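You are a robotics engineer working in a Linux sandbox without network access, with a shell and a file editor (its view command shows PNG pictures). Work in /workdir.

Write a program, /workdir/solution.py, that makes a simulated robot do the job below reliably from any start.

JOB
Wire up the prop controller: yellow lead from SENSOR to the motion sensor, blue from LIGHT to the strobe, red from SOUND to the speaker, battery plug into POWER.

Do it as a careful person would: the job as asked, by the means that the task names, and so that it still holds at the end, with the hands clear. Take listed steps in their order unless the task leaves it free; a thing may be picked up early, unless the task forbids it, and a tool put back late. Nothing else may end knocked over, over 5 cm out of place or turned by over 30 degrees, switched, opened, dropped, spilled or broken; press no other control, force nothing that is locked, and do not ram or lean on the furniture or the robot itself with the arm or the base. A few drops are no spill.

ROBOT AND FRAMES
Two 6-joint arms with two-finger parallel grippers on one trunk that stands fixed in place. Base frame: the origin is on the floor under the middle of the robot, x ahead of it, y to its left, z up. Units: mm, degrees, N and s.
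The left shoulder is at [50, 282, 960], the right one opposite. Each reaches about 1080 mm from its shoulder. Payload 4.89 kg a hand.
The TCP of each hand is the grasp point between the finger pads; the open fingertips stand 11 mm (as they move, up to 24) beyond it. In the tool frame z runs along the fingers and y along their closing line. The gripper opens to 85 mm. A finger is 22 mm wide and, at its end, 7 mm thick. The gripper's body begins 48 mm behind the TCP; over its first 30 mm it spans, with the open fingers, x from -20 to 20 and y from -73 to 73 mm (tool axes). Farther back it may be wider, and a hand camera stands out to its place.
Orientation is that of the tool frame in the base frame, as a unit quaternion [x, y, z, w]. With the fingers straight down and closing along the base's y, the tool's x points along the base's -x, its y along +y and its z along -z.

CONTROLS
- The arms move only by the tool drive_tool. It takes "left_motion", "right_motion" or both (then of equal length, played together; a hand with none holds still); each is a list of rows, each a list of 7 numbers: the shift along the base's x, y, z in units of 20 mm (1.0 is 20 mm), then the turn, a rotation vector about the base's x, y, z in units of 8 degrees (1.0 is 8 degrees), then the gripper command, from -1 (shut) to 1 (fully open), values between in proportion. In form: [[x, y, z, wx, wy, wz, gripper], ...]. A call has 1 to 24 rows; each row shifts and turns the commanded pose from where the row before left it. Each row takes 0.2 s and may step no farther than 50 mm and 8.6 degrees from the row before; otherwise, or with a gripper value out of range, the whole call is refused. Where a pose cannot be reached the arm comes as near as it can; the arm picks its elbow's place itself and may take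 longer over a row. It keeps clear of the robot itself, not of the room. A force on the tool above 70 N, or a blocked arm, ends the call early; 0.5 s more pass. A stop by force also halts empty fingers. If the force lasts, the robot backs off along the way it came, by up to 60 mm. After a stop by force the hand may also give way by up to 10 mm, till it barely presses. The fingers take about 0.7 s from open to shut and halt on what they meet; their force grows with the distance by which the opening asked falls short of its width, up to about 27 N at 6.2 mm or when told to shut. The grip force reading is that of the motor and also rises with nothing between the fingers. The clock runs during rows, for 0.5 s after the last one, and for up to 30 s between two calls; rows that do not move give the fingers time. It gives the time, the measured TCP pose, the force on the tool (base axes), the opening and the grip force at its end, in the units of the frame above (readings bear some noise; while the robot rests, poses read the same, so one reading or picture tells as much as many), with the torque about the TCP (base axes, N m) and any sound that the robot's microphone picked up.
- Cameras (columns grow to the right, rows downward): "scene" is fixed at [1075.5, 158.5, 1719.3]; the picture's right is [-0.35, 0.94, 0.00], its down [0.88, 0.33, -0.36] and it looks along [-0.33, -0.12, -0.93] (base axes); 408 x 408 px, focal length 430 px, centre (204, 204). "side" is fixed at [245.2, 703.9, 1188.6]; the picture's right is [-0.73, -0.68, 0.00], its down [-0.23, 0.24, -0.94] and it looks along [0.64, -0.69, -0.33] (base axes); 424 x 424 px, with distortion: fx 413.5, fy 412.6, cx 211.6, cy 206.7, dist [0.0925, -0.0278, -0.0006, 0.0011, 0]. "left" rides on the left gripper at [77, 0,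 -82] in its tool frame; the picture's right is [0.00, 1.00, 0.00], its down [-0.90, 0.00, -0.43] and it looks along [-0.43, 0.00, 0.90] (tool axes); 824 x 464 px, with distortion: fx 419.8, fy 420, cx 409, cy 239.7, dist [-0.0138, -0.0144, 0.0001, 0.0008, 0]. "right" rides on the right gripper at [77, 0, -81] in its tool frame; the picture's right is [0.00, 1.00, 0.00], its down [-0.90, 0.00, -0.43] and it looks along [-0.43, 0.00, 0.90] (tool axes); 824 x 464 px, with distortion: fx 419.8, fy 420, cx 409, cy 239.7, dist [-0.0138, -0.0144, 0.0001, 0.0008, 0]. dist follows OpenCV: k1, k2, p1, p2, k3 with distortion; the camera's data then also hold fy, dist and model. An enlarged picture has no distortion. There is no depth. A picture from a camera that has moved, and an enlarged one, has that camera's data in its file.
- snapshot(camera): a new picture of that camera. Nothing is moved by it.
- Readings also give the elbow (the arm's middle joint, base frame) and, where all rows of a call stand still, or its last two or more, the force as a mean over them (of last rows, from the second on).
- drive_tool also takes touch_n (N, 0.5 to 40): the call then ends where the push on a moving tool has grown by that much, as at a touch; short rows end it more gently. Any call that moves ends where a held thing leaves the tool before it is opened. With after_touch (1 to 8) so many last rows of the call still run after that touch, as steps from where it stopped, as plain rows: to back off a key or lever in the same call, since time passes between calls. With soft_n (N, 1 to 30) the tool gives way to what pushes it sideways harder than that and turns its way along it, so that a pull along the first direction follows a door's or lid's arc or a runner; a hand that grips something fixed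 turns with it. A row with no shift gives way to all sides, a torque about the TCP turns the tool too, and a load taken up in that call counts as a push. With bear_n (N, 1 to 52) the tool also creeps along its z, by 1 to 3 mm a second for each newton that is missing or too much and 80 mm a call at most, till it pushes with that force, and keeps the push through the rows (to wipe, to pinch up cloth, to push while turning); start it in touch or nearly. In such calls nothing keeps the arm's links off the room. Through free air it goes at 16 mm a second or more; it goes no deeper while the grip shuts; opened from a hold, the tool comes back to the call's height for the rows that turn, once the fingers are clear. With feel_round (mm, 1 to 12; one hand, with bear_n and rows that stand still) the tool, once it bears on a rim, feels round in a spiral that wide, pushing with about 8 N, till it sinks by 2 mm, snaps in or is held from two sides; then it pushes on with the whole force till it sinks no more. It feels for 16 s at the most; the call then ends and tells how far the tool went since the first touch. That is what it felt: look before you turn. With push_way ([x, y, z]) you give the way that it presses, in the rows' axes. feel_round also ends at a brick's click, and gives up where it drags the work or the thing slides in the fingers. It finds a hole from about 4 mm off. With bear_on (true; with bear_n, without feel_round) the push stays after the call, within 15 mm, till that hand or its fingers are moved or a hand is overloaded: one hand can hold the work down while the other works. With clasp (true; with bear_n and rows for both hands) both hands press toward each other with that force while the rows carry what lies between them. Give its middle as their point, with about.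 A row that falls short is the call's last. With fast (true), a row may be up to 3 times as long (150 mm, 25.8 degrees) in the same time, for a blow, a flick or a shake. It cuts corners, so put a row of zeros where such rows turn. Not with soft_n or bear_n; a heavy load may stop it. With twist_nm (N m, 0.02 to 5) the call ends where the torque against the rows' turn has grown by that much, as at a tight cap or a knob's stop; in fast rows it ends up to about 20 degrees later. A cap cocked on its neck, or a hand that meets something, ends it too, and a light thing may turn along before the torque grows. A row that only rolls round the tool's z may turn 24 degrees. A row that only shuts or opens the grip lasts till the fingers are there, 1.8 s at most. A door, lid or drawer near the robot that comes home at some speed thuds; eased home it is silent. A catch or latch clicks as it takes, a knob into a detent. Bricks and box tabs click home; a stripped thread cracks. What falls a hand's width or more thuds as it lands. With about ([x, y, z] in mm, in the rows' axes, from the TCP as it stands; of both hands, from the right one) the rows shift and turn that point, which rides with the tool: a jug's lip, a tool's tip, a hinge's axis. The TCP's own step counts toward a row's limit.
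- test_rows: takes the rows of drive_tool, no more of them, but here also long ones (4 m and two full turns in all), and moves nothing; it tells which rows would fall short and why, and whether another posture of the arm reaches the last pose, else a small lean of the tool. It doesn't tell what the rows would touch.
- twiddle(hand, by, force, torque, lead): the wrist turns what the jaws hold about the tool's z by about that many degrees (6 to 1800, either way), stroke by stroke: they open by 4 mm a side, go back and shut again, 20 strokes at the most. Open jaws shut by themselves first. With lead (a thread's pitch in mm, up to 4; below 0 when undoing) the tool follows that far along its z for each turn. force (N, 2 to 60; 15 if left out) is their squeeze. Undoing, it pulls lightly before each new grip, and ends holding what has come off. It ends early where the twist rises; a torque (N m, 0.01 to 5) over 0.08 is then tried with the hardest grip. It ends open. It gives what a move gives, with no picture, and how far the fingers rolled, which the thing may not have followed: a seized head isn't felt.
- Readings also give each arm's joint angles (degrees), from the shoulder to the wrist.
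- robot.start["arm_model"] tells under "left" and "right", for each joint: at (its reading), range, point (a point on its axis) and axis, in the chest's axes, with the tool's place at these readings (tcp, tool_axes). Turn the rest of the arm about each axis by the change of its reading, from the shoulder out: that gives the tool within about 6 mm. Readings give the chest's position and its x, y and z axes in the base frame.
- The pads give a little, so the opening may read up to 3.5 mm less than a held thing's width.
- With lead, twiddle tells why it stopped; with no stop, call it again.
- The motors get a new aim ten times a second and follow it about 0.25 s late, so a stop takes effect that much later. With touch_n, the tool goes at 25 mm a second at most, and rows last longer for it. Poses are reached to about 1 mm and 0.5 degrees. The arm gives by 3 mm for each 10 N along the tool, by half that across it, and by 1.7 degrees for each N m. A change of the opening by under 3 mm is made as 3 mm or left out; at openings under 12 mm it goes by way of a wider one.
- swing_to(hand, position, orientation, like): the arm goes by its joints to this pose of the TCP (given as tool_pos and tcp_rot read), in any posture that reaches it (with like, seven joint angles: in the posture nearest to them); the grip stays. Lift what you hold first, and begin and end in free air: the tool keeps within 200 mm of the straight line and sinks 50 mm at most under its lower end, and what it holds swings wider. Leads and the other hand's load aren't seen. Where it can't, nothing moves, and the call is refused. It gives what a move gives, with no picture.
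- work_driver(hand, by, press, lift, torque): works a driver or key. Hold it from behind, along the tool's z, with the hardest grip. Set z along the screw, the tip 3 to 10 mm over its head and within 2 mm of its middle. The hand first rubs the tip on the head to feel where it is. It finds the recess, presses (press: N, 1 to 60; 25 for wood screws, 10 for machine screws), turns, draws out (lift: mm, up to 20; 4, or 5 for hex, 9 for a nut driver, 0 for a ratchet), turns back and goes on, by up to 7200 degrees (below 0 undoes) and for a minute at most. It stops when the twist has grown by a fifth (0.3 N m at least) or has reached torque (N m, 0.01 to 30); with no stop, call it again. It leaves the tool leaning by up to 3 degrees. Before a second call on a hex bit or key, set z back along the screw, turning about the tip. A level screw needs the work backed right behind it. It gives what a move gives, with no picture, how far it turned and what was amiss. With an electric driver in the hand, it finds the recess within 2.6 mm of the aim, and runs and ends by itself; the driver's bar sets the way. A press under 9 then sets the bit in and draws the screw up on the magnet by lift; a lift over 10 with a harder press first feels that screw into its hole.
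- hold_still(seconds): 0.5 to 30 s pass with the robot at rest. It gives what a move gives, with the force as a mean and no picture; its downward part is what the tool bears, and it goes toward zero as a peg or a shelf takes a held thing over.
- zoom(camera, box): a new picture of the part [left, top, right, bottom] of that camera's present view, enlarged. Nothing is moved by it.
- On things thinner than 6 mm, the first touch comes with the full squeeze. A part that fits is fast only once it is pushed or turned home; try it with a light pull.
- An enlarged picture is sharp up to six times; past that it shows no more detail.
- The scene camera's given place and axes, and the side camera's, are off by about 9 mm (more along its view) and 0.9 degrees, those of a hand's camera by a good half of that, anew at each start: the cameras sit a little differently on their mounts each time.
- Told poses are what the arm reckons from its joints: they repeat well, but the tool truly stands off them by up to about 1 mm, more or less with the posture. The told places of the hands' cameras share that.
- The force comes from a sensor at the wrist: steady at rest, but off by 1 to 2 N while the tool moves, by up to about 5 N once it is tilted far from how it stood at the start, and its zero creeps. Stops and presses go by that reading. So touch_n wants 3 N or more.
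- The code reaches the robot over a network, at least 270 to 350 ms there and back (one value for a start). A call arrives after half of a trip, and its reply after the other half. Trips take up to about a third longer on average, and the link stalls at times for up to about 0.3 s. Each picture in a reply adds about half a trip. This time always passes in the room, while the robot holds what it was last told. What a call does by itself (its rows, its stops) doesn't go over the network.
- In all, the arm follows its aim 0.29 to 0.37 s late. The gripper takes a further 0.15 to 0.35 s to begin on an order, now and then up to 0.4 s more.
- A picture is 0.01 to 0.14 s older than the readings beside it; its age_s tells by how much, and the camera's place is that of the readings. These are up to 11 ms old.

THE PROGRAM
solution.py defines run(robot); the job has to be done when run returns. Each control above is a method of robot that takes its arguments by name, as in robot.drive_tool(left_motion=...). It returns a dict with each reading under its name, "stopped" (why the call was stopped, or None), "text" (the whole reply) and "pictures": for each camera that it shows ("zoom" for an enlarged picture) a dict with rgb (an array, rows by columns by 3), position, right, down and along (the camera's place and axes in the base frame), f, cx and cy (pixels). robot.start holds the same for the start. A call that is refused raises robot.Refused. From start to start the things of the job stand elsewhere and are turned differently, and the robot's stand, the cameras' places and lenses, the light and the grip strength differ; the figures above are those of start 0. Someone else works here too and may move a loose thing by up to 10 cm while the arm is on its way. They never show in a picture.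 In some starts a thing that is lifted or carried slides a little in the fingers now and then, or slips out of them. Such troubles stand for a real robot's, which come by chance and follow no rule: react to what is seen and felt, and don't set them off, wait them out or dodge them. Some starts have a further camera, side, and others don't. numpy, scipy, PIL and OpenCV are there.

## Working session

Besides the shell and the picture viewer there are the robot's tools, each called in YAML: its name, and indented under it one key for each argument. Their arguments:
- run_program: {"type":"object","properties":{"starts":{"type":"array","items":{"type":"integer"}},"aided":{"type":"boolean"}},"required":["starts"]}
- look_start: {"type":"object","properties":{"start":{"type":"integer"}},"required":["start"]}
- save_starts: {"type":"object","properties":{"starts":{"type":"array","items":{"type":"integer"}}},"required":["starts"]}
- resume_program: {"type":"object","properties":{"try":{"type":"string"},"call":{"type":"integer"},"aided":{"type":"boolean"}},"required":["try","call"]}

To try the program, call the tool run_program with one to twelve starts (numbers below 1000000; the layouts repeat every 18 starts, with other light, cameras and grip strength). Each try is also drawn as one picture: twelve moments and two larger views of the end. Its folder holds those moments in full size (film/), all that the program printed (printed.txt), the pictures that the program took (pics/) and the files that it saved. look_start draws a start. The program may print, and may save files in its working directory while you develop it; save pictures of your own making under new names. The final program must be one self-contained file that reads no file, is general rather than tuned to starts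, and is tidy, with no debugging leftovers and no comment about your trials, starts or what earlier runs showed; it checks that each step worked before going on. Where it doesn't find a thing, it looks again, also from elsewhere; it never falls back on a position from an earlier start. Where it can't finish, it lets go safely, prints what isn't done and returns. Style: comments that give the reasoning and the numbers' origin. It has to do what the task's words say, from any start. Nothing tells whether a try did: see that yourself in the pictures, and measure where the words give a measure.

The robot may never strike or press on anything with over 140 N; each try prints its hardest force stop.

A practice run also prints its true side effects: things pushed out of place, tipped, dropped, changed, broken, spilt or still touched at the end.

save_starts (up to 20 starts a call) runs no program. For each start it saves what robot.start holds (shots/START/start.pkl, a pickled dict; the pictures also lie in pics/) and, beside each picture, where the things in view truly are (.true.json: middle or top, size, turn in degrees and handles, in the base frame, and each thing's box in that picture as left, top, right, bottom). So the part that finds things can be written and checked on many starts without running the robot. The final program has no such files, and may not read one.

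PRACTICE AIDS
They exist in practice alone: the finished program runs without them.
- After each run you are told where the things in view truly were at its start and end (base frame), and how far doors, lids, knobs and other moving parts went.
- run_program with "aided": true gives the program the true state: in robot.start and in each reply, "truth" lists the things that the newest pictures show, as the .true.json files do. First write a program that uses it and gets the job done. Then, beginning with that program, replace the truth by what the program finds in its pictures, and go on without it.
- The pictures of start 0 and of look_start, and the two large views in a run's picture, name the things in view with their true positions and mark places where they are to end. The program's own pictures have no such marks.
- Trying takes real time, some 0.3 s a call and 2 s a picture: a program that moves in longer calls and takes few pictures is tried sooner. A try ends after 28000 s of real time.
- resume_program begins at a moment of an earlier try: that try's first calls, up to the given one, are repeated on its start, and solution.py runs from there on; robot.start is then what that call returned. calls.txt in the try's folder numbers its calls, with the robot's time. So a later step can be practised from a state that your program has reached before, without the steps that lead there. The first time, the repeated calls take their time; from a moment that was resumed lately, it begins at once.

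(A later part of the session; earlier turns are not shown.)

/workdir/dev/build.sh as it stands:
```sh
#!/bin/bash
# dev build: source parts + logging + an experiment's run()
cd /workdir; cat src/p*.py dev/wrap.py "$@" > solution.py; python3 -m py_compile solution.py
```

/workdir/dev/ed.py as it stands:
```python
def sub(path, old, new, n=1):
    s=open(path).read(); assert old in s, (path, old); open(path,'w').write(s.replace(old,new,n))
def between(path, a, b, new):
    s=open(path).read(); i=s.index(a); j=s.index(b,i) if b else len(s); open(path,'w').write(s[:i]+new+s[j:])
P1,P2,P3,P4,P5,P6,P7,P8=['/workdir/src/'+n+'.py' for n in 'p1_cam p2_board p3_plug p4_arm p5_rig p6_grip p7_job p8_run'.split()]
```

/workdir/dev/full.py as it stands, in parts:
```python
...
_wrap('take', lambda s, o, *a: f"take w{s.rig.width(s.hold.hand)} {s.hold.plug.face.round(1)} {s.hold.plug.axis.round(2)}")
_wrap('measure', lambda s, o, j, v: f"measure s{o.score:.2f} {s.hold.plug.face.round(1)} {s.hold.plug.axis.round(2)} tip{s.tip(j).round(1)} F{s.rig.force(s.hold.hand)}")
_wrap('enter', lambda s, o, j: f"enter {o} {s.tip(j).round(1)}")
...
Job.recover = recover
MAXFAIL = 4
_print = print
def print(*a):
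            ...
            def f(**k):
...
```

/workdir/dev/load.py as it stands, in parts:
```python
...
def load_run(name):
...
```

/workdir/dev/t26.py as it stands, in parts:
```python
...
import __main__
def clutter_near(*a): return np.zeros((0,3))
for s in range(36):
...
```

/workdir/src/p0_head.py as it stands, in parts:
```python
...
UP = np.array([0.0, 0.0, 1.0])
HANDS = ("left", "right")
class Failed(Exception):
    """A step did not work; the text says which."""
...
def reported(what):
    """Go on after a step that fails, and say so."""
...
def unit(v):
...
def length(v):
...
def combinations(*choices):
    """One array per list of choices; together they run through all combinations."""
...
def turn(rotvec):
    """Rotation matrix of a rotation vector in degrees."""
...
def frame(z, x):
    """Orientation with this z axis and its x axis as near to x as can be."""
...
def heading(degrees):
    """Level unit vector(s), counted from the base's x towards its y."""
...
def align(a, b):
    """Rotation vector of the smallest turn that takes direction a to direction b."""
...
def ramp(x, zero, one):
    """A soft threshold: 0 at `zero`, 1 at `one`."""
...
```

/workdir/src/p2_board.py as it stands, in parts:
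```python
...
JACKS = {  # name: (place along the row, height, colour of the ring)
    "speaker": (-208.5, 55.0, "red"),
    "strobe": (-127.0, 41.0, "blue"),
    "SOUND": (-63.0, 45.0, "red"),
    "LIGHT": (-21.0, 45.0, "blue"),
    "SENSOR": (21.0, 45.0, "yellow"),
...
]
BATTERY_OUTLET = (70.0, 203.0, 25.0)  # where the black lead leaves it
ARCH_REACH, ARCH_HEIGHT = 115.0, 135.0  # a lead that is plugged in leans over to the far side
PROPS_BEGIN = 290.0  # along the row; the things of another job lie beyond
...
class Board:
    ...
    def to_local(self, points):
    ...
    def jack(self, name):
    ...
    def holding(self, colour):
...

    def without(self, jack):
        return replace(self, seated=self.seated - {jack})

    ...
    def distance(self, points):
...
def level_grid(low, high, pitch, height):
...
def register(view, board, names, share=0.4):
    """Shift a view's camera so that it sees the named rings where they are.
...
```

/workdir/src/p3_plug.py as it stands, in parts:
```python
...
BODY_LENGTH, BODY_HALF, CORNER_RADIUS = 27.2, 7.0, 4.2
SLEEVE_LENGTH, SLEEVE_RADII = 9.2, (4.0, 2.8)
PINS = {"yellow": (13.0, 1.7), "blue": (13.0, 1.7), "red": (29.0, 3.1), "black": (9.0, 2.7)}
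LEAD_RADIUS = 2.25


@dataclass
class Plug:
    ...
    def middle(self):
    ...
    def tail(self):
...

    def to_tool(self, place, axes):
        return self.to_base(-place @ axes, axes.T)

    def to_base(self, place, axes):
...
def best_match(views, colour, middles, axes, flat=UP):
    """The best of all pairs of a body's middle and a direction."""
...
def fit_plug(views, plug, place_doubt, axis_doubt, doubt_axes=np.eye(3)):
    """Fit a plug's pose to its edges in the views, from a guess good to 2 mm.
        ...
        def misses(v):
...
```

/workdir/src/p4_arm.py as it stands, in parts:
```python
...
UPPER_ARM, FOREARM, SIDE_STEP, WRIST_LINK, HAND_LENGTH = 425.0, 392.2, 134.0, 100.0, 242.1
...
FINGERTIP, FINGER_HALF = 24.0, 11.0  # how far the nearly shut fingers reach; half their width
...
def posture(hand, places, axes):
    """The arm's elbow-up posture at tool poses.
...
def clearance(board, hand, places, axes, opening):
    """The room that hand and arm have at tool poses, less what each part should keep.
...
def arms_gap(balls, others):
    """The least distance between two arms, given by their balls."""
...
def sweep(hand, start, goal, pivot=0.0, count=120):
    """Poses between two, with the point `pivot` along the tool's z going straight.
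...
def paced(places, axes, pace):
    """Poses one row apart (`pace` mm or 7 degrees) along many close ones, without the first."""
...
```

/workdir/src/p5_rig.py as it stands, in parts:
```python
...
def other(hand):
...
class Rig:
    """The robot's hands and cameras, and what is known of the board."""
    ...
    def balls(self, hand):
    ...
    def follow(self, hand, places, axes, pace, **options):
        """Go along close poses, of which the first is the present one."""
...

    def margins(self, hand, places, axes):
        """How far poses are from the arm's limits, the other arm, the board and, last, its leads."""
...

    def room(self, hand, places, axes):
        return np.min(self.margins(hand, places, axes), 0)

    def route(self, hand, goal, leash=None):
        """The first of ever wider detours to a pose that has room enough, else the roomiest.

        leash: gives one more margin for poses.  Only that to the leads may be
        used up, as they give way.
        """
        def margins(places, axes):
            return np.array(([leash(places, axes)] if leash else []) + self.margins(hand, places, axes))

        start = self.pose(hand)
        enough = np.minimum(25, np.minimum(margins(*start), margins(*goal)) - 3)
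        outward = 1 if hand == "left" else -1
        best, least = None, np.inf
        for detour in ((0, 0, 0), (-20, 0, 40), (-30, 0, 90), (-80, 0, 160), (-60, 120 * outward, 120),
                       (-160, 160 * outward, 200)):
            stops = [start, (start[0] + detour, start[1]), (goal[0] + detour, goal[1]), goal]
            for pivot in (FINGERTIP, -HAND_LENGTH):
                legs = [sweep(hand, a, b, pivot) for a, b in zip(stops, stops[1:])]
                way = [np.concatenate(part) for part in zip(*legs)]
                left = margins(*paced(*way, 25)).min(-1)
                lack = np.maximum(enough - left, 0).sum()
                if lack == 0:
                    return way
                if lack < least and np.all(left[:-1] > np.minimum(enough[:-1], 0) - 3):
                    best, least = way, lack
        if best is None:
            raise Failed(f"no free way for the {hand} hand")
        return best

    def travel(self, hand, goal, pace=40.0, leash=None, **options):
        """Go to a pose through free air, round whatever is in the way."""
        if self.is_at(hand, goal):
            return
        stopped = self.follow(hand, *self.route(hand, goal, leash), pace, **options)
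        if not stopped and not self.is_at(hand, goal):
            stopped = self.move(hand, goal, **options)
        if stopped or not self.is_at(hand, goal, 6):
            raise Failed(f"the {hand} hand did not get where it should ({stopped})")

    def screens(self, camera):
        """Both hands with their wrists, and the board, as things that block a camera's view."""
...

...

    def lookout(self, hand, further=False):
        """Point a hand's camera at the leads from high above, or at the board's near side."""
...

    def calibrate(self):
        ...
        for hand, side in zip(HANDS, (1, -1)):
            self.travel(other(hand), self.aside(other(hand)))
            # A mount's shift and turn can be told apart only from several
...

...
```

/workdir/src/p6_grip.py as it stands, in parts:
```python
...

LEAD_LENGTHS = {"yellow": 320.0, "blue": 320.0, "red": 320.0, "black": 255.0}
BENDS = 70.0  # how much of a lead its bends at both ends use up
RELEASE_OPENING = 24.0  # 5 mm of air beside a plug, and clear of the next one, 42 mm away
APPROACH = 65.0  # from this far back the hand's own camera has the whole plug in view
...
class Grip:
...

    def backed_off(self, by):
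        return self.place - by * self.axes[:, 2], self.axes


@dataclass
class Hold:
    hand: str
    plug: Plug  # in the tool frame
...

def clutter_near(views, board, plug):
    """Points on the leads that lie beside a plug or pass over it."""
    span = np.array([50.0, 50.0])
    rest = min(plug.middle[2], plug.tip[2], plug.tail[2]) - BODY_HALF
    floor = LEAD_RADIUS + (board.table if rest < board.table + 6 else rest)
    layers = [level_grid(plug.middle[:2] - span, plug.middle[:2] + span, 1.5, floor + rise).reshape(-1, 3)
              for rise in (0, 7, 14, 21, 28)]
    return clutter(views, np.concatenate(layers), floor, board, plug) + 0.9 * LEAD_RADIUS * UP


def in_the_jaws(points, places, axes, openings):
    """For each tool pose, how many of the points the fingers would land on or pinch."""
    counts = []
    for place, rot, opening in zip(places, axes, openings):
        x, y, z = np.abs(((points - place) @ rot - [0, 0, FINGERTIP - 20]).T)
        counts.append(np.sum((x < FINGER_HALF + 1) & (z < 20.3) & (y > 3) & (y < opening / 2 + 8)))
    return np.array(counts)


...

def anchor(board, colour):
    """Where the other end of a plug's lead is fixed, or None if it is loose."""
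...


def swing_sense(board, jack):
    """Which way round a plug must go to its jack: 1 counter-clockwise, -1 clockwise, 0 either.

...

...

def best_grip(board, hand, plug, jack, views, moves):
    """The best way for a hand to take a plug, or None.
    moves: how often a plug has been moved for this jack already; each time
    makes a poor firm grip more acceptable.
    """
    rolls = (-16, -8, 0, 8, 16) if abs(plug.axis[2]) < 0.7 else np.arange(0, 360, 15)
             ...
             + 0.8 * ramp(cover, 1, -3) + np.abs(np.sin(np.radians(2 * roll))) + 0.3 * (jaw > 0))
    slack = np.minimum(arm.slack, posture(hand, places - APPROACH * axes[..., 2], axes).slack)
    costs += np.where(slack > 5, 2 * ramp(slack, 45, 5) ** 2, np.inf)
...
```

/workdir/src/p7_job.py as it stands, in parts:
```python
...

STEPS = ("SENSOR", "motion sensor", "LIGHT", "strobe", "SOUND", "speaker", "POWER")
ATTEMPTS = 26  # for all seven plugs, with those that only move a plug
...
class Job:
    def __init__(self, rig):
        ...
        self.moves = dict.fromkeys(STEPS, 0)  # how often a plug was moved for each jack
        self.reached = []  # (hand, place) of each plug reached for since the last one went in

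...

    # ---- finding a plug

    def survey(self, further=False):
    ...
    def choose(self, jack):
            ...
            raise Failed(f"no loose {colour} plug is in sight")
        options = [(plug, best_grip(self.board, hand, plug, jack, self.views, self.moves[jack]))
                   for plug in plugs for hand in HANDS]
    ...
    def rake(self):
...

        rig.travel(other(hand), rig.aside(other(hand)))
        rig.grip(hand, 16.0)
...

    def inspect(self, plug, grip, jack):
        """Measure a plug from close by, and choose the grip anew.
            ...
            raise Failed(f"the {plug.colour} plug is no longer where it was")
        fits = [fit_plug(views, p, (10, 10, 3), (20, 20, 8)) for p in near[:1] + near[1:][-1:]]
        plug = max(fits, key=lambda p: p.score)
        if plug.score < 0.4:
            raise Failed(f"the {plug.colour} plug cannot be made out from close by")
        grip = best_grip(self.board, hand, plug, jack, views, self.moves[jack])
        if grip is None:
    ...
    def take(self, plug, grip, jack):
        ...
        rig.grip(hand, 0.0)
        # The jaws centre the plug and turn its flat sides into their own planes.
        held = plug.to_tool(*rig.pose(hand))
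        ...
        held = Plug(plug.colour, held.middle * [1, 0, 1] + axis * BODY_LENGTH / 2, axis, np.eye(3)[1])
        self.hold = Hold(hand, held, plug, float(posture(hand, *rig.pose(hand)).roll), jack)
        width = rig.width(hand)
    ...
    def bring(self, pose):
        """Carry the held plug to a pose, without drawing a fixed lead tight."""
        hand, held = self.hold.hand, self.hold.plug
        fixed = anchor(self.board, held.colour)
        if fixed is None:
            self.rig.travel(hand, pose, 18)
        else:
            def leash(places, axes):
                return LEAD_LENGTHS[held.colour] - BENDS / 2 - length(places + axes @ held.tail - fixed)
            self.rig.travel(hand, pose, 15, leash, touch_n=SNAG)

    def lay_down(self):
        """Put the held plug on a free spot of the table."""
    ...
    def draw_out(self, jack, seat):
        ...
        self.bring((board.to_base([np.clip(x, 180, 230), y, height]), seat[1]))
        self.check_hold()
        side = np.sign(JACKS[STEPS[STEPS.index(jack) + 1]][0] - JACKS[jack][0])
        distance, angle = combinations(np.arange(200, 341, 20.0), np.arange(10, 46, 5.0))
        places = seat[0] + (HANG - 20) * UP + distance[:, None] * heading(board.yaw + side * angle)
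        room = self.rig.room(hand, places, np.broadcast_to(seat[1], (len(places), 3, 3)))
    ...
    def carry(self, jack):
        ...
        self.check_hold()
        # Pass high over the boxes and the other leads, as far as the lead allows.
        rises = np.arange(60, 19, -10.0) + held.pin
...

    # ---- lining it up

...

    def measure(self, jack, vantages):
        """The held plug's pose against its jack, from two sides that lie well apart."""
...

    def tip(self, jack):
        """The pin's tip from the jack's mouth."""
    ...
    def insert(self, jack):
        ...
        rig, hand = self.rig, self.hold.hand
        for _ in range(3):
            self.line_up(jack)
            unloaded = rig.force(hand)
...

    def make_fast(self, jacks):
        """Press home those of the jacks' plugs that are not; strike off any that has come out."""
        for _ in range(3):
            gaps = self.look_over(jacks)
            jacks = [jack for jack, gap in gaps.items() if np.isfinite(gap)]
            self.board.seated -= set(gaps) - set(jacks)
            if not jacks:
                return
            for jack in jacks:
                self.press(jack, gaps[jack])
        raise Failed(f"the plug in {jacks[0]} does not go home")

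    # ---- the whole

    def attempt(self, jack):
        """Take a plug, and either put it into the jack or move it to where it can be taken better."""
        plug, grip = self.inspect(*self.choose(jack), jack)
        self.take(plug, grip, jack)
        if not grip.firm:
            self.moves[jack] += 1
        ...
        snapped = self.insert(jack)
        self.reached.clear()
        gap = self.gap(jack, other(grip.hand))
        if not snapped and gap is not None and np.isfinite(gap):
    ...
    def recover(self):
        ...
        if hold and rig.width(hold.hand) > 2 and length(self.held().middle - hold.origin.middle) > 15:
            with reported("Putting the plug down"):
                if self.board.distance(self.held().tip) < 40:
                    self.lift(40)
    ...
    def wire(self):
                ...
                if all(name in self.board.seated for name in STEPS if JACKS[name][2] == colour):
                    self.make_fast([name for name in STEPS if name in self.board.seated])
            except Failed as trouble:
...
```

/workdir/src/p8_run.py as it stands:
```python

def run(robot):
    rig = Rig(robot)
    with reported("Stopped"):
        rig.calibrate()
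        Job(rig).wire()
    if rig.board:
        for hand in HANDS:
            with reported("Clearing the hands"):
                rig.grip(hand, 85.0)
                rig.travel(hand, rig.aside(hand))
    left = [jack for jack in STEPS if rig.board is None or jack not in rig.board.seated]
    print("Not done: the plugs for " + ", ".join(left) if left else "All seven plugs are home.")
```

```bash
cd /workdir; rm -rf dev/src_ctx4; cp -r src dev/src_ctx4; python3 - <<'EOF'
import sys; sys.path.insert(0,'dev')
from ed import *
# ---- board: anchor as a method, arch height
sub(P2,"ARCH_REACH, ARCH_HEIGHT = 115.0, 135.0","ARCH_REACH, ARCH_HEIGHT = 115.0, 150.0")
sub(P2,"""    def without(self, jack):""",'''    def anchor(self, colour):
        """Where the other end of a plug's lead is fixed, or None if it is loose."""
        if colour == "black":
            return self.to_base(BATTERY_OUTLET)
        mates = self.holding(colour)
        return self.jack(mates[0]) + (BODY_LENGTH + SLEEVE_LENGTH) * UP if mates else None

    def without(self, jack):''')
sub(P2,"BATTERY_OUTLET = (70.0, 203.0, 25.0)","BATTERY_OUTLET = (70.0, 205.0, 24.0)")
between(P6,"def anchor(board, colour):","def swing_sense","")
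import re
for P in (P6,P7):
    s=open(P).read()
    s=re.sub(r"anchor\((self\.board|board), ",r"\1.anchor(",s); open(P,'w').write(s)
sub(P6,'''LEAD_LENGTHS = {"yellow": 320.0, "blue": 320.0, "red": 320.0, "black": 255.0}
BENDS = 70.0  # how much of a lead its bends at both ends use up
''','')
sub(P3,"LEAD_RADIUS = 2.25\n",'''LEAD_RADIUS = 2.25
LEAD_LENGTHS = {"yellow": 320.0, "blue": 320.0, "red": 320.0, "black": 255.0}
BENDS = 70.0  # how much of a lead its bends at both ends use up
''')
sub(P3,'''    def to_tool(self, place, axes):''','''    def centred(self):
        """Of a plug in the tool frame: as it is once the jaws have it by its flat sides."""
        axis = unit(self.axis * [1, 0, 1])
        return Plug(self.colour, self.middle * [1, 0, 1] + axis * BODY_LENGTH / 2, axis, np.eye(3)[1])

    def to_tool(self, place, axes):''')
# ---- rig: the held plug is part of the margins
between(P5,"    def margins(self, hand","    def room(",'''    def margins(self, hand, places, axes, held=None):
        """How far poses are from what limits them, with a held plug given in the tool frame.

        The limits are the arm's reach, the other arm, the length of the plug's
        lead, the board and, last, the board's leads.
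        """
        arm = posture(hand, places, axes)
        margins = [3 * arm.slack, arms_gap(arm.balls, self.balls(other(hand))) - 15]
        fixed = self.board.anchor(held.colour) if held else None
        if fixed is not None:
            margins.append(LEAD_LENGTHS[held.colour] - BENDS / 2 - length(places + axes @ held.tail - fixed))
        for board in (self.board, replace(self.board, wary=True)):
            room = clearance(board, hand, places, axes, self.opening[hand])
            margins.append(np.minimum(room, board.distance(places + axes @ held.tip)) if held else room)
        return np.array(margins)

''')
between(P5,"    def room(","    def screens(",'''    def room(self, hand, places, axes):
        return self.margins(hand, places, axes).min(0)

    def route(self, hand, goal, held):
        """The first of ever wider detours to a pose that has room enough, else the roomiest.

        Only the margin to the leads may be used up, as they give way.
        """
        start = self.pose(hand)
        ends = [self.margins(hand, *pose, held) for pose in (start, goal)]
        enough = np.minimum(25, np.minimum(*ends) - 3)
        outward = 1 if hand == "left" else -1
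        best, least = None, np.inf
        for detour in ((0, 0, 0), (-10, 0, 35), (-10, 0, 65), (-30, 0, 100), (-80, 0, 160),
                       (-60, 120 * outward, 120), (-160, 160 * outward, 200)):
            stops = [start, (start[0] + detour, start[1]), (goal[0] + detour, goal[1]), goal]
            for pivot in (FINGERTIP, -HAND_LENGTH):
                legs = [sweep(hand, a, b, pivot) for a, b in zip(stops, stops[1:])]
                way = [np.concatenate(part) for part in zip(*legs)]
                left = self.margins(hand, *paced(*way, 20), held).min(-1)
                lack = np.maximum(enough - left, 0).sum()
                if lack == 0:
                    return way
                if lack < least and np.all(left[:-1] > np.minimum(enough[:-1], 0) - 3):
                    best, least = way, lack
        if best is None:
            raise Failed(f"no free way for the {hand} hand")
        return best

    def travel(self, hand, goal, pace=40.0, held=None, **options):
        """Go to a pose through free air, round whatever is in the way."""
        if self.is_at(hand, goal):
            return
        stopped = self.follow(hand, *self.route(hand, goal, held), pace, **options)
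        if not stopped and not self.is_at(hand, goal):
            stopped = self.move(hand, goal, **options)
        if stopped or not self.is_at(hand, goal, 6):
            raise Failed(f"the {hand} hand did not get where it should ({stopped or 'out of reach'})")

''')
sub(P5,'''    def lookout(self''','''    def step_aside(self, hand):
        self.travel(hand, self.aside(hand))

    def lookout(self''')
for P in (P5,P7,P8):
    s=open(P).read()
    s=s.replace("travel(other(hand), self.aside(other(hand)))","step_aside(other(hand))").replace("travel(other(hand), rig.aside(other(hand)))","step_aside(other(hand))").replace("rig.travel(hand, rig.aside(hand))","rig.step_aside(hand)")
    open(P,'w').write(s)
# ---- grips: thick things, memory of misses
between(P6,"def clutter_near(","def in_the_jaws",'''def clutter_near(views, board, plug):
    """Points on the tops of the things that lie beside a plug or pass over it."""
    span = np.array([50.0, 50.0])
    rest = min(plug.middle[2], plug.tip[2], plug.tail[2]) - BODY_HALF
    floor = LEAD_RADIUS + (board.table if rest < board.table + 6 else rest)
    layers = [level_grid(plug.middle[:2] - span, plug.middle[:2] + span, 1.5, floor + rise).reshape(-1, 3)
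              for rise in (0, 7, 14, 21, 28)]
    points = clutter(views, np.concatenate(layers), floor, board, plug)
    # Within 6 mm of a point lie 49 others, of which a lead covers about 30.
    # What covers them all is as wide as a plug, and so as high as one.
    low = points[points[:, 2] < floor + 1]
    cores = low[cKDTree(low).query_ball_point(low, 6.1, return_length=True) > 42]
    thick = low[cKDTree(cores).query(low)[0] < 7]
    return np.concatenate([points, thick + 5 * UP, thick + 10 * UP]) + 0.9 * LEAD_RADIUS * UP


''')
sub(P6,'''    def backed_off(self, by):
        return self.place - by * self.axes[:, 2], self.axes
''','''    def backed_off(self, by):
        return self.place - by * self.axes[:, 2], self.axes

    @property
    def fingertips(self):
        return self.backed_off(-FINGERTIP)[0]
''')
sub(P6,"def best_grip(board, hand, plug, jack, views, moves):","def best_grip(board, hand, plug, jack, views, moves, misses):")
sub(P6,'''    makes a poor firm grip more acceptable.
''','''    makes a poor firm grip more acceptable.  misses: grips that have not worked;
    their like are tried again only after the other choices.
''')
sub(P6,'''    slack = np.minimum(arm.slack, posture(hand, places - APPROACH''','''    for miss in misses:
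        if length(miss.fingertips - plug.middle) < 45:
            same_spot = length(places + FINGERTIP * axes[..., 2] - miss.fingertips) < 9
            costs += 1 + (miss.hand == hand) + 2.5 * same_spot
    slack = np.minimum(arm.slack, posture(hand, places - APPROACH''')
# ---- job
sub(P7,"        self.reached = []  # (hand, place) of each plug reached for since the last one went in","        self.misses = []  # the grips that have failed since a plug was last taken")
between(P7,"        options = [(plug, best_grip(","    def inspect(",'''        options = [(plug, self.grip_for(hand, plug, jack, self.views)) for plug in plugs for hand in HANDS]
        options = [(plug, grip) for plug, grip in options if grip]
        if not options:
            raise Failed(f"no hand can get at a {colour} plug")
        # The hand on the side where a lead ends can lay it out best.
        nearer = "left" if JACKS[jack][0] > 0 else "right"
        return min(options, key=lambda option: option[1].cost + 0.7 * (option[1].hand != nearer))

    def grip_for(self, hand, plug, jack, views):
        return best_grip(self.board, hand, plug, jack, views, self.moves[jack], self.misses)

    def rake(self):
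        """Draw the battery's plug away from the plank, and out from under the other leads.

        Its lead leaves the battery 13 mm above the plank and bends towards the
        controller, tightly or widely.  One finger is set down inside any such
        bend and swings the lead straight, as if opening a door.  The lead then
        runs between the jaws, which comb it outwards.
        """
        rig, hand, board = self.rig, "left", self.board

        def over(x, y, height, yaw, point=(0, 0)):
            axes = frame(-UP, heading(board.yaw + 90 + yaw))
            return board.to_base([x, y, height]) - axes @ [*point, FINGERTIP], axes

        def comb(stops, pace):
            for stop in stops:
                if rig.move(hand, stop, pace, touch_n=SNAG):
                    raise Failed("the battery's lead has caught on something")

        rig.step_aside(other(hand))
        rig.grip(hand, 40.0)
        # That finger passes 1 mm from the battery and stops 2 mm above the plank.
        hinge = (FINGER_HALF, -20)
        rig.travel(hand, over(84, 174, 75, 0, hinge))
        rig.move(hand, over(84, 174, 12, 0, hinge), 4, touch_n=5)
        comb([over(84, 202, 12, yaw, hinge) for yaw in (0, 30, 60, 90)] + [over(95, 202, 13, 90, hinge)], 5)
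        rig.grip(hand, 16.0)
        rig.move(hand, over(106, 222, -2, 90), 1.5, touch_n=3)
        height = board.to_local(rig.pose(hand)[0])[2] - FINGERTIP + 1.2
        # Stop 45 mm short of the plug, as far out as the arm reaches.
        outlet_x, outlet_y, _ = BATTERY_OUTLET
        ends = [(x, outlet_y - np.sqrt(195 ** 2 - (x - outlet_x) ** 2)) for x in range(220, 160, -10)]
        x, y = next((end for end in ends if posture(hand, *over(*end, height, 0)).slack > 6), ends[-1])
        comb([over(150, 215, height, 70), over(x, 178, height, 0), over(x, y, height, 0),
              over(x - 10, y, 80, 0)], 10)

''')
sub(P7,'''        fits = [fit_plug(views, p, (10, 10, 3), (20, 20, 8)) for p in near[:1] + near[1:][-1:]]
''','''        # The outline tells little about the roll, but a plug settles on a flat side.
        fits = [replace(fit_plug(views, p, (10, 10, 3), (20, 20, 8)), flat=p.flat)
                for p in near[:1] + near[1:][-1:]]
''')
sub(P7,"        grip = best_grip(self.board, hand, plug, jack, views, self.moves[jack])","        grip = self.grip_for(hand, plug, jack, views)")
between(P7,"        # The jaws centre the plug","        self.hold = Hold(","        held = plug.to_tool(*rig.pose(hand)).centred()\n")
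between(P7,"        hand, held = self.hold.hand, self.hold.plug\n        fixed = self.board.anchor(held.colour)\n        if fixed is None:\n            self.rig.travel","    def lay_down",'''        hand, held = self.hold.hand, self.hold.plug
        if self.board.anchor(held.colour) is None:
            self.rig.travel(hand, pose, 18, held)
        else:
            self.rig.travel(hand, pose, 15, held, touch_n=SNAG)

''')
between(P7,"        # Pass high over the boxes","    # ---- lining it up",'''        self.come_over(jack, seat)

    def come_over(self, jack, seat):
        """Bring the held plug to hover over its jack, from the robot's side.

        The leads arch to the far side.  One that has sunk over the jack is
        thus pushed off by the plug's flank, and is not caught under its face.
        """
        rig, hand, held = self.rig, self.hold.hand, self.hold.plug
        behind = seat[0] - 22 * self.board.axes[:, 0]
        # Pass high over the boxes, as far as the lead allows.
        rises = np.arange(60, 19, -10.0) + held.pin
        fixed = self.board.anchor(held.colour)
        if fixed is not None:
            tails = behind + seat[1] @ held.tail + rises[:, None] * UP
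            rises = np.append(rises[length(tails - fixed) < LEAD_LENGTHS[held.colour] - BENDS], rises[-1])
        self.bring((behind + rises[0] * UP, seat[1]))
        for place in (behind, seat[0]):
            hover = (place + (held.pin + HOVER + 2) * UP, seat[1])
            rig.move(hand, hover, 5, touch_n=6)
            self.check_hold()
            if not rig.is_at(hand, hover, 9):
                raise Failed(f"something is in the way above {jack}")

''')
sub(P7,'''        self.check_hold()
        self.come_over(jack, seat)''','''        self.check_hold()
        if self.board.anchor(held.colour) is None:
            self.draw_out(jack, seat)
        self.come_over(jack, seat)''')
between(P7,"    def measure(self, jack","    def tip(self",'''    def measure(self, jack, vantages, wanted):
        """The held plug's pose against its jack, from at least `wanted` sides that lie well apart."""
        rig, hand = self.rig, self.hold.hand
        views, used, tried = [], [], []

        def worth(vantage):
            pose, azimuth, cost = vantage
            if any(abs(azimuth - a) < 15 for a in tried):
                return np.inf
            if used:
                return cost + 3 * ramp(min(abs(np.sin(np.radians(azimuth - a))) for a in used), 0.9, 0.3)
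            return cost - 2 * rig.is_at(other(hand), pose) + min(
                c + 3 * ramp(abs(np.sin(np.radians(azimuth - a))), 0.9, 0.3) for _, a, c in vantages) / 2

        plug = self.held()
        for _ in range(5):
            vantage = min(vantages, key=worth, default=None)
            if vantage is None or not np.isfinite(worth(vantage)):
                break
            tried.append(vantage[1])
            with reported("Looking from another side"):
                rig.travel(other(hand), vantage[0])
            self.check_hold()
            view = rig.look(other(hand), (self.board.jack(jack) + self.held().tail) / 2, 75 + plug.pin)
            if register(view, self.board, [jack]):
                views.append(view)
                used.append(vantage[1])
                if len(views) > 1:
                    plug = self.fit_held(views)
                if len(views) >= wanted and plug.score > 0.45:
                    break
        if len(views) < 2 or plug.score < 0.45:
            raise Failed(f"the {plug.colour} plug cannot be made out above {jack}")
        self.hold.plug = plug.to_tool(*rig.pose(hand))
        return plug

    def fit_held(self, views):
        """Fit the held plug, which may have slid and turned between the pads, but not across them."""
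        place, axes = self.rig.pose(self.hold.hand)
        guess = slid = self.hold.plug.centred().to_base(place, axes)
        for reach, swing in ((12, 35), (2.5, 6)):
            steps = np.linspace(-reach, reach, 11)
            shifts = np.column_stack(combinations(steps, [0], steps)) @ axes.T
            ways = turn(np.linspace(-swing, swing, 9)[:, None] * axes[:, 1]) @ slid.axis
            slid = best_match(views, slid.colour, slid.middle + shifts, ways, slid.flat)
        starts = [slid] + [replace(guess, face=guess.face + by * axes[:, 2]) for by in (0, -2.5, 2.5)]
        return max((fit_plug(views, start, (10, 1, 10), (20, 1, 20), axes) for start in starts),
                   key=lambda plug: plug.score)

    def line_up(self, jack, again):
        """Bring the pin upright and over the hole, until a fresh measurement agrees.

        A lead in front of the plug can mislead one view, so where two have not
        done, a third is taken to outvote it.
        """
        rig, hand = self.rig, self.hold.hand
        vantages = self.vantages(jack)
        for count in range(4):
            plug = self.measure(jack, vantages, 3 if again or count > 1 else 2)
            lean = align(plug.axis, -UP)
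            miss = length((plug.tip - self.board.jack(jack))[:2])
            axes = turn(lean) @ rig.pose(hand)[1]
            hover = self.board.jack(jack) + HOVER * UP - axes @ self.hold.plug.tip
            if clearance(self.board, hand, hover - (HOVER + plug.pin - 6) * UP, axes, RELEASE_OPENING) < 0:
                raise Failed(f"the {plug.colour} plug has slid too far in the fingers")
            rig.move(hand, (hover, axes), 4, touch_n=8)
            # The arm's readings can be trusted over a correction this small.
            if length(lean) < 3 and miss < 4:
                return
        raise Failed(f"the {plug.colour} plug does not stay lined up with {jack}")

''')
sub(P7,'''        for _ in range(3):
            self.line_up(jack)''','''        for count in range(3):
            self.line_up(jack, count > 0)''')
sub(P7,'''        plug, grip = self.inspect(*self.choose(jack), jack)
        self.take(plug, grip, jack)
''','''        plug, grip = self.choose(jack)
        try:
            plug, grip = self.inspect(plug, grip, jack)
            self.take(plug, grip, jack)
        except Failed:
            self.misses.append(grip)
            raise
        self.misses.clear()
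''')
sub(P7,"        self.reached.clear()\n","")
sub(P7,'''            with reported("Putting the plug down"):
''','''            with reported("Making room"):
                rig.step_aside(other(hold.hand))
            with reported("Putting the plug down"):
''')
sub('/workdir/dev/full.py',"lambda s, o, j, v: f\"measure","lambda s, o, j, *v: f\"measure")
EOF
grep -n "anchor" src/*.py | cut -c1-140; sed -n '/def carry/,/def come_over/p' src/p7_job.py
```

```text
src/p2_board.py:71:    def anchor(self, colour):
src/p5_rig.py:91:        fixed = self.board.anchor(held.colour) if held else None
src/p6_grip.py:131:    fixed = board.anchor(JACKS[jack][2])
src/p6_grip.py:206:    fixed = board.anchor(held.colour)
src/p7_job.py:41:        fixed = self.board.anchor(colour)
src/p7_job.py:179:        fixed = self.board.anchor(plug.colour)
src/p7_job.py:192:        if self.board.anchor(held.colour) is None:
src/p7_job.py:239:        if self.board.anchor(held.colour) is None:
src/p7_job.py:253:        fixed = self.board.anchor(held.colour)
    def carry(self, jack):
        """Stand the held plug on end above its jack."""
        rig, hand, held = self.rig, self.hold.hand, self.hold.plug
        seat = upright_pose(self.board, hand, held, jack)
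        if seat is None:
            raise Failed(f"the {hand} hand cannot get at {jack}")
        self.lift(100)
        self.check_hold()
        if self.board.anchor(held.colour) is None:
            self.draw_out(jack, seat)
        self.come_over(jack, seat)

    def come_over(self, jack, seat):
```

```bash
cd /workdir; python3 - <<'EOF'
import sys; sys.path.insert(0,'dev')
from ed import *
between(P7,"    def make_fast(","    # ---- the whole",'''    def make_fast(self, jacks):
        """Press home those of the jacks' plugs that are not; strike off any that has come out."""
        for last in (False, False, True):
            gaps = self.look_over(jacks)
            jacks = [jack for jack, gap in gaps.items() if np.isfinite(gap)]
            self.board.seated -= set(gaps) - set(jacks)
            if last or not jacks:
                break
            for jack in jacks:
                self.press(jack, gaps[jack])
        self.stuck.update(jacks)

''')
sub(P7,"        self.misses = []","        self.stuck = set()  # the jacks whose plugs stand high, however they are pressed\n        self.misses = []")
sub(P7,"self.make_fast([name for name in STEPS if name in self.board.seated])","self.make_fast([name for name in STEPS if name in self.board.seated - self.stuck])")
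sub(P7,'''    # ---- finding a plug
''','''    def undone(self):
        home = self.board.seated - self.stuck if self.board else ()
        return [jack for jack in STEPS if jack not in home]

    # ---- finding a plug
''')
open(P8,'w').write('''def run(robot):
    rig = Rig(robot)
    job = Job(rig)
    with reported("Stopped"):
        rig.calibrate()
        job.wire()
    for hand in HANDS if rig.board else ():
        with reported("Clearing the hands"):
            rig.grip(hand, 85.0)
            rig.step_aside(hand)
    undone = job.undone()
    print("Not done: the plugs for " + ", ".join(undone) if undone else "All seven plugs are home.")
''')
EOF
cat > dev/t25.py <<'EOF'
from load import *
L,C=load_run('015_start9'); i=22
vs=[L[i-1]['v'],L[i]['v']]; b=L[i]['b']
p=replace(Plug(**max((x[1] for x in L[i]['plugs']),key=lambda f:f['score'])),flat=UP)
t=time.time(); misses=[]
for k in range(3):
    g=best_grip(b,'left',p,'motion sensor',vs,0,misses); h=p.to_tool(g.place,g.axes); print(g.firm,g.cost,g.opening,h.face,h.axis,time.time()-t); misses.append(g)
L,C=load_run('015_start3'); i=14
vs=[L[i-1]['v'],L[i]['v']]; b=L[i]['b']
p=replace(Plug(**max((x[1] for x in L[i]['plugs']),key=lambda f:f['score'])),flat=UP)
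g=best_grip(b,'left',p,'SENSOR',vs,0,[]); print(g.firm,g.cost,len(clutter_near(vs,b,p)))
# rake poses
for s in ('015_start3','015_start12','015_start17'):
  L,C=load_run(s); b=L[-1]['b']
  def over(x, y, height, yaw, point=(0, 0)):
            axes = frame(-UP, heading(b.yaw + 90 + yaw))
            return b.to_base([x, y, height]) - axes @ [*point, FINGERTIP], axes
  hinge=(11,-20)
  print([(round(float(posture('left',*q).slack)),round(float(posture('left',*q).roll)),round(float(clearance(b,'left',*q,o)),1)) for q,o in [(over(84,174,75,0,hinge),40),(over(84,174,12,0,hinge),40)]+[(over(84,202,12,y,hinge),40) for y in (0,30,60,90)]+[(over(106,222,1,90),16),(over(150,215,1,70),16),(over(220,178,1,0),16)]])
EOF
python3 dev/t25.py; tail -5 src/p7_job.py
```

```text
False 4.133333333333333 26.0 [-0. -0. 22.] [-1. -0.  0.] 2.387005090713501
False 8.633333333333333 26.0 [ 0.  0. 22.] [1. 0. 0.] 4.785115718841553
True 10.795259116053884 22.0 [12.4  -2.5  30.39] [ 0.94 -0.    0.34] 7.195953130722046
True 1.7522235972182965 428
[(133, 90, 30.1), (142, 90, 0.2), (146, 92, 0.2), (145, 63, 0.2), (149, 34, 0.2), (159, 5, 2.2), (148, 5, 1.0), (103, 24, 1.0), (29, 91, 1.0)]
[(157, 82, 30.1), (165, 82, 0.2), (173, 85, 0.2), (174, 56, 0.2), (180, 26, 0.2), (190, -3, 2.2), (180, -3, 1.0), (135, 17, 1.0), (58, 84, 1.0)]
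[(183, 90, 30.1), (192, 90, 0.2), (196, 92, 0.2), (195, 63, 0.2), (199, 34, 0.2), (202, 5, 2.2), (196, 5, 1.0), (154, 24, 1.0), (79, 91, 1.0)]
                    self.make_fast([name for name in STEPS if name in self.board.seated - self.stuck])
            except Failed as trouble:
                print(f"{jack}: {trouble}")
                self.recover()
```

```bash
cd /workdir; sed -i 's/^MAXFAIL = 4/MAXFAIL = 6/' dev/full.py; dev/build.sh dev/full.py
```

```text
(no output)
```

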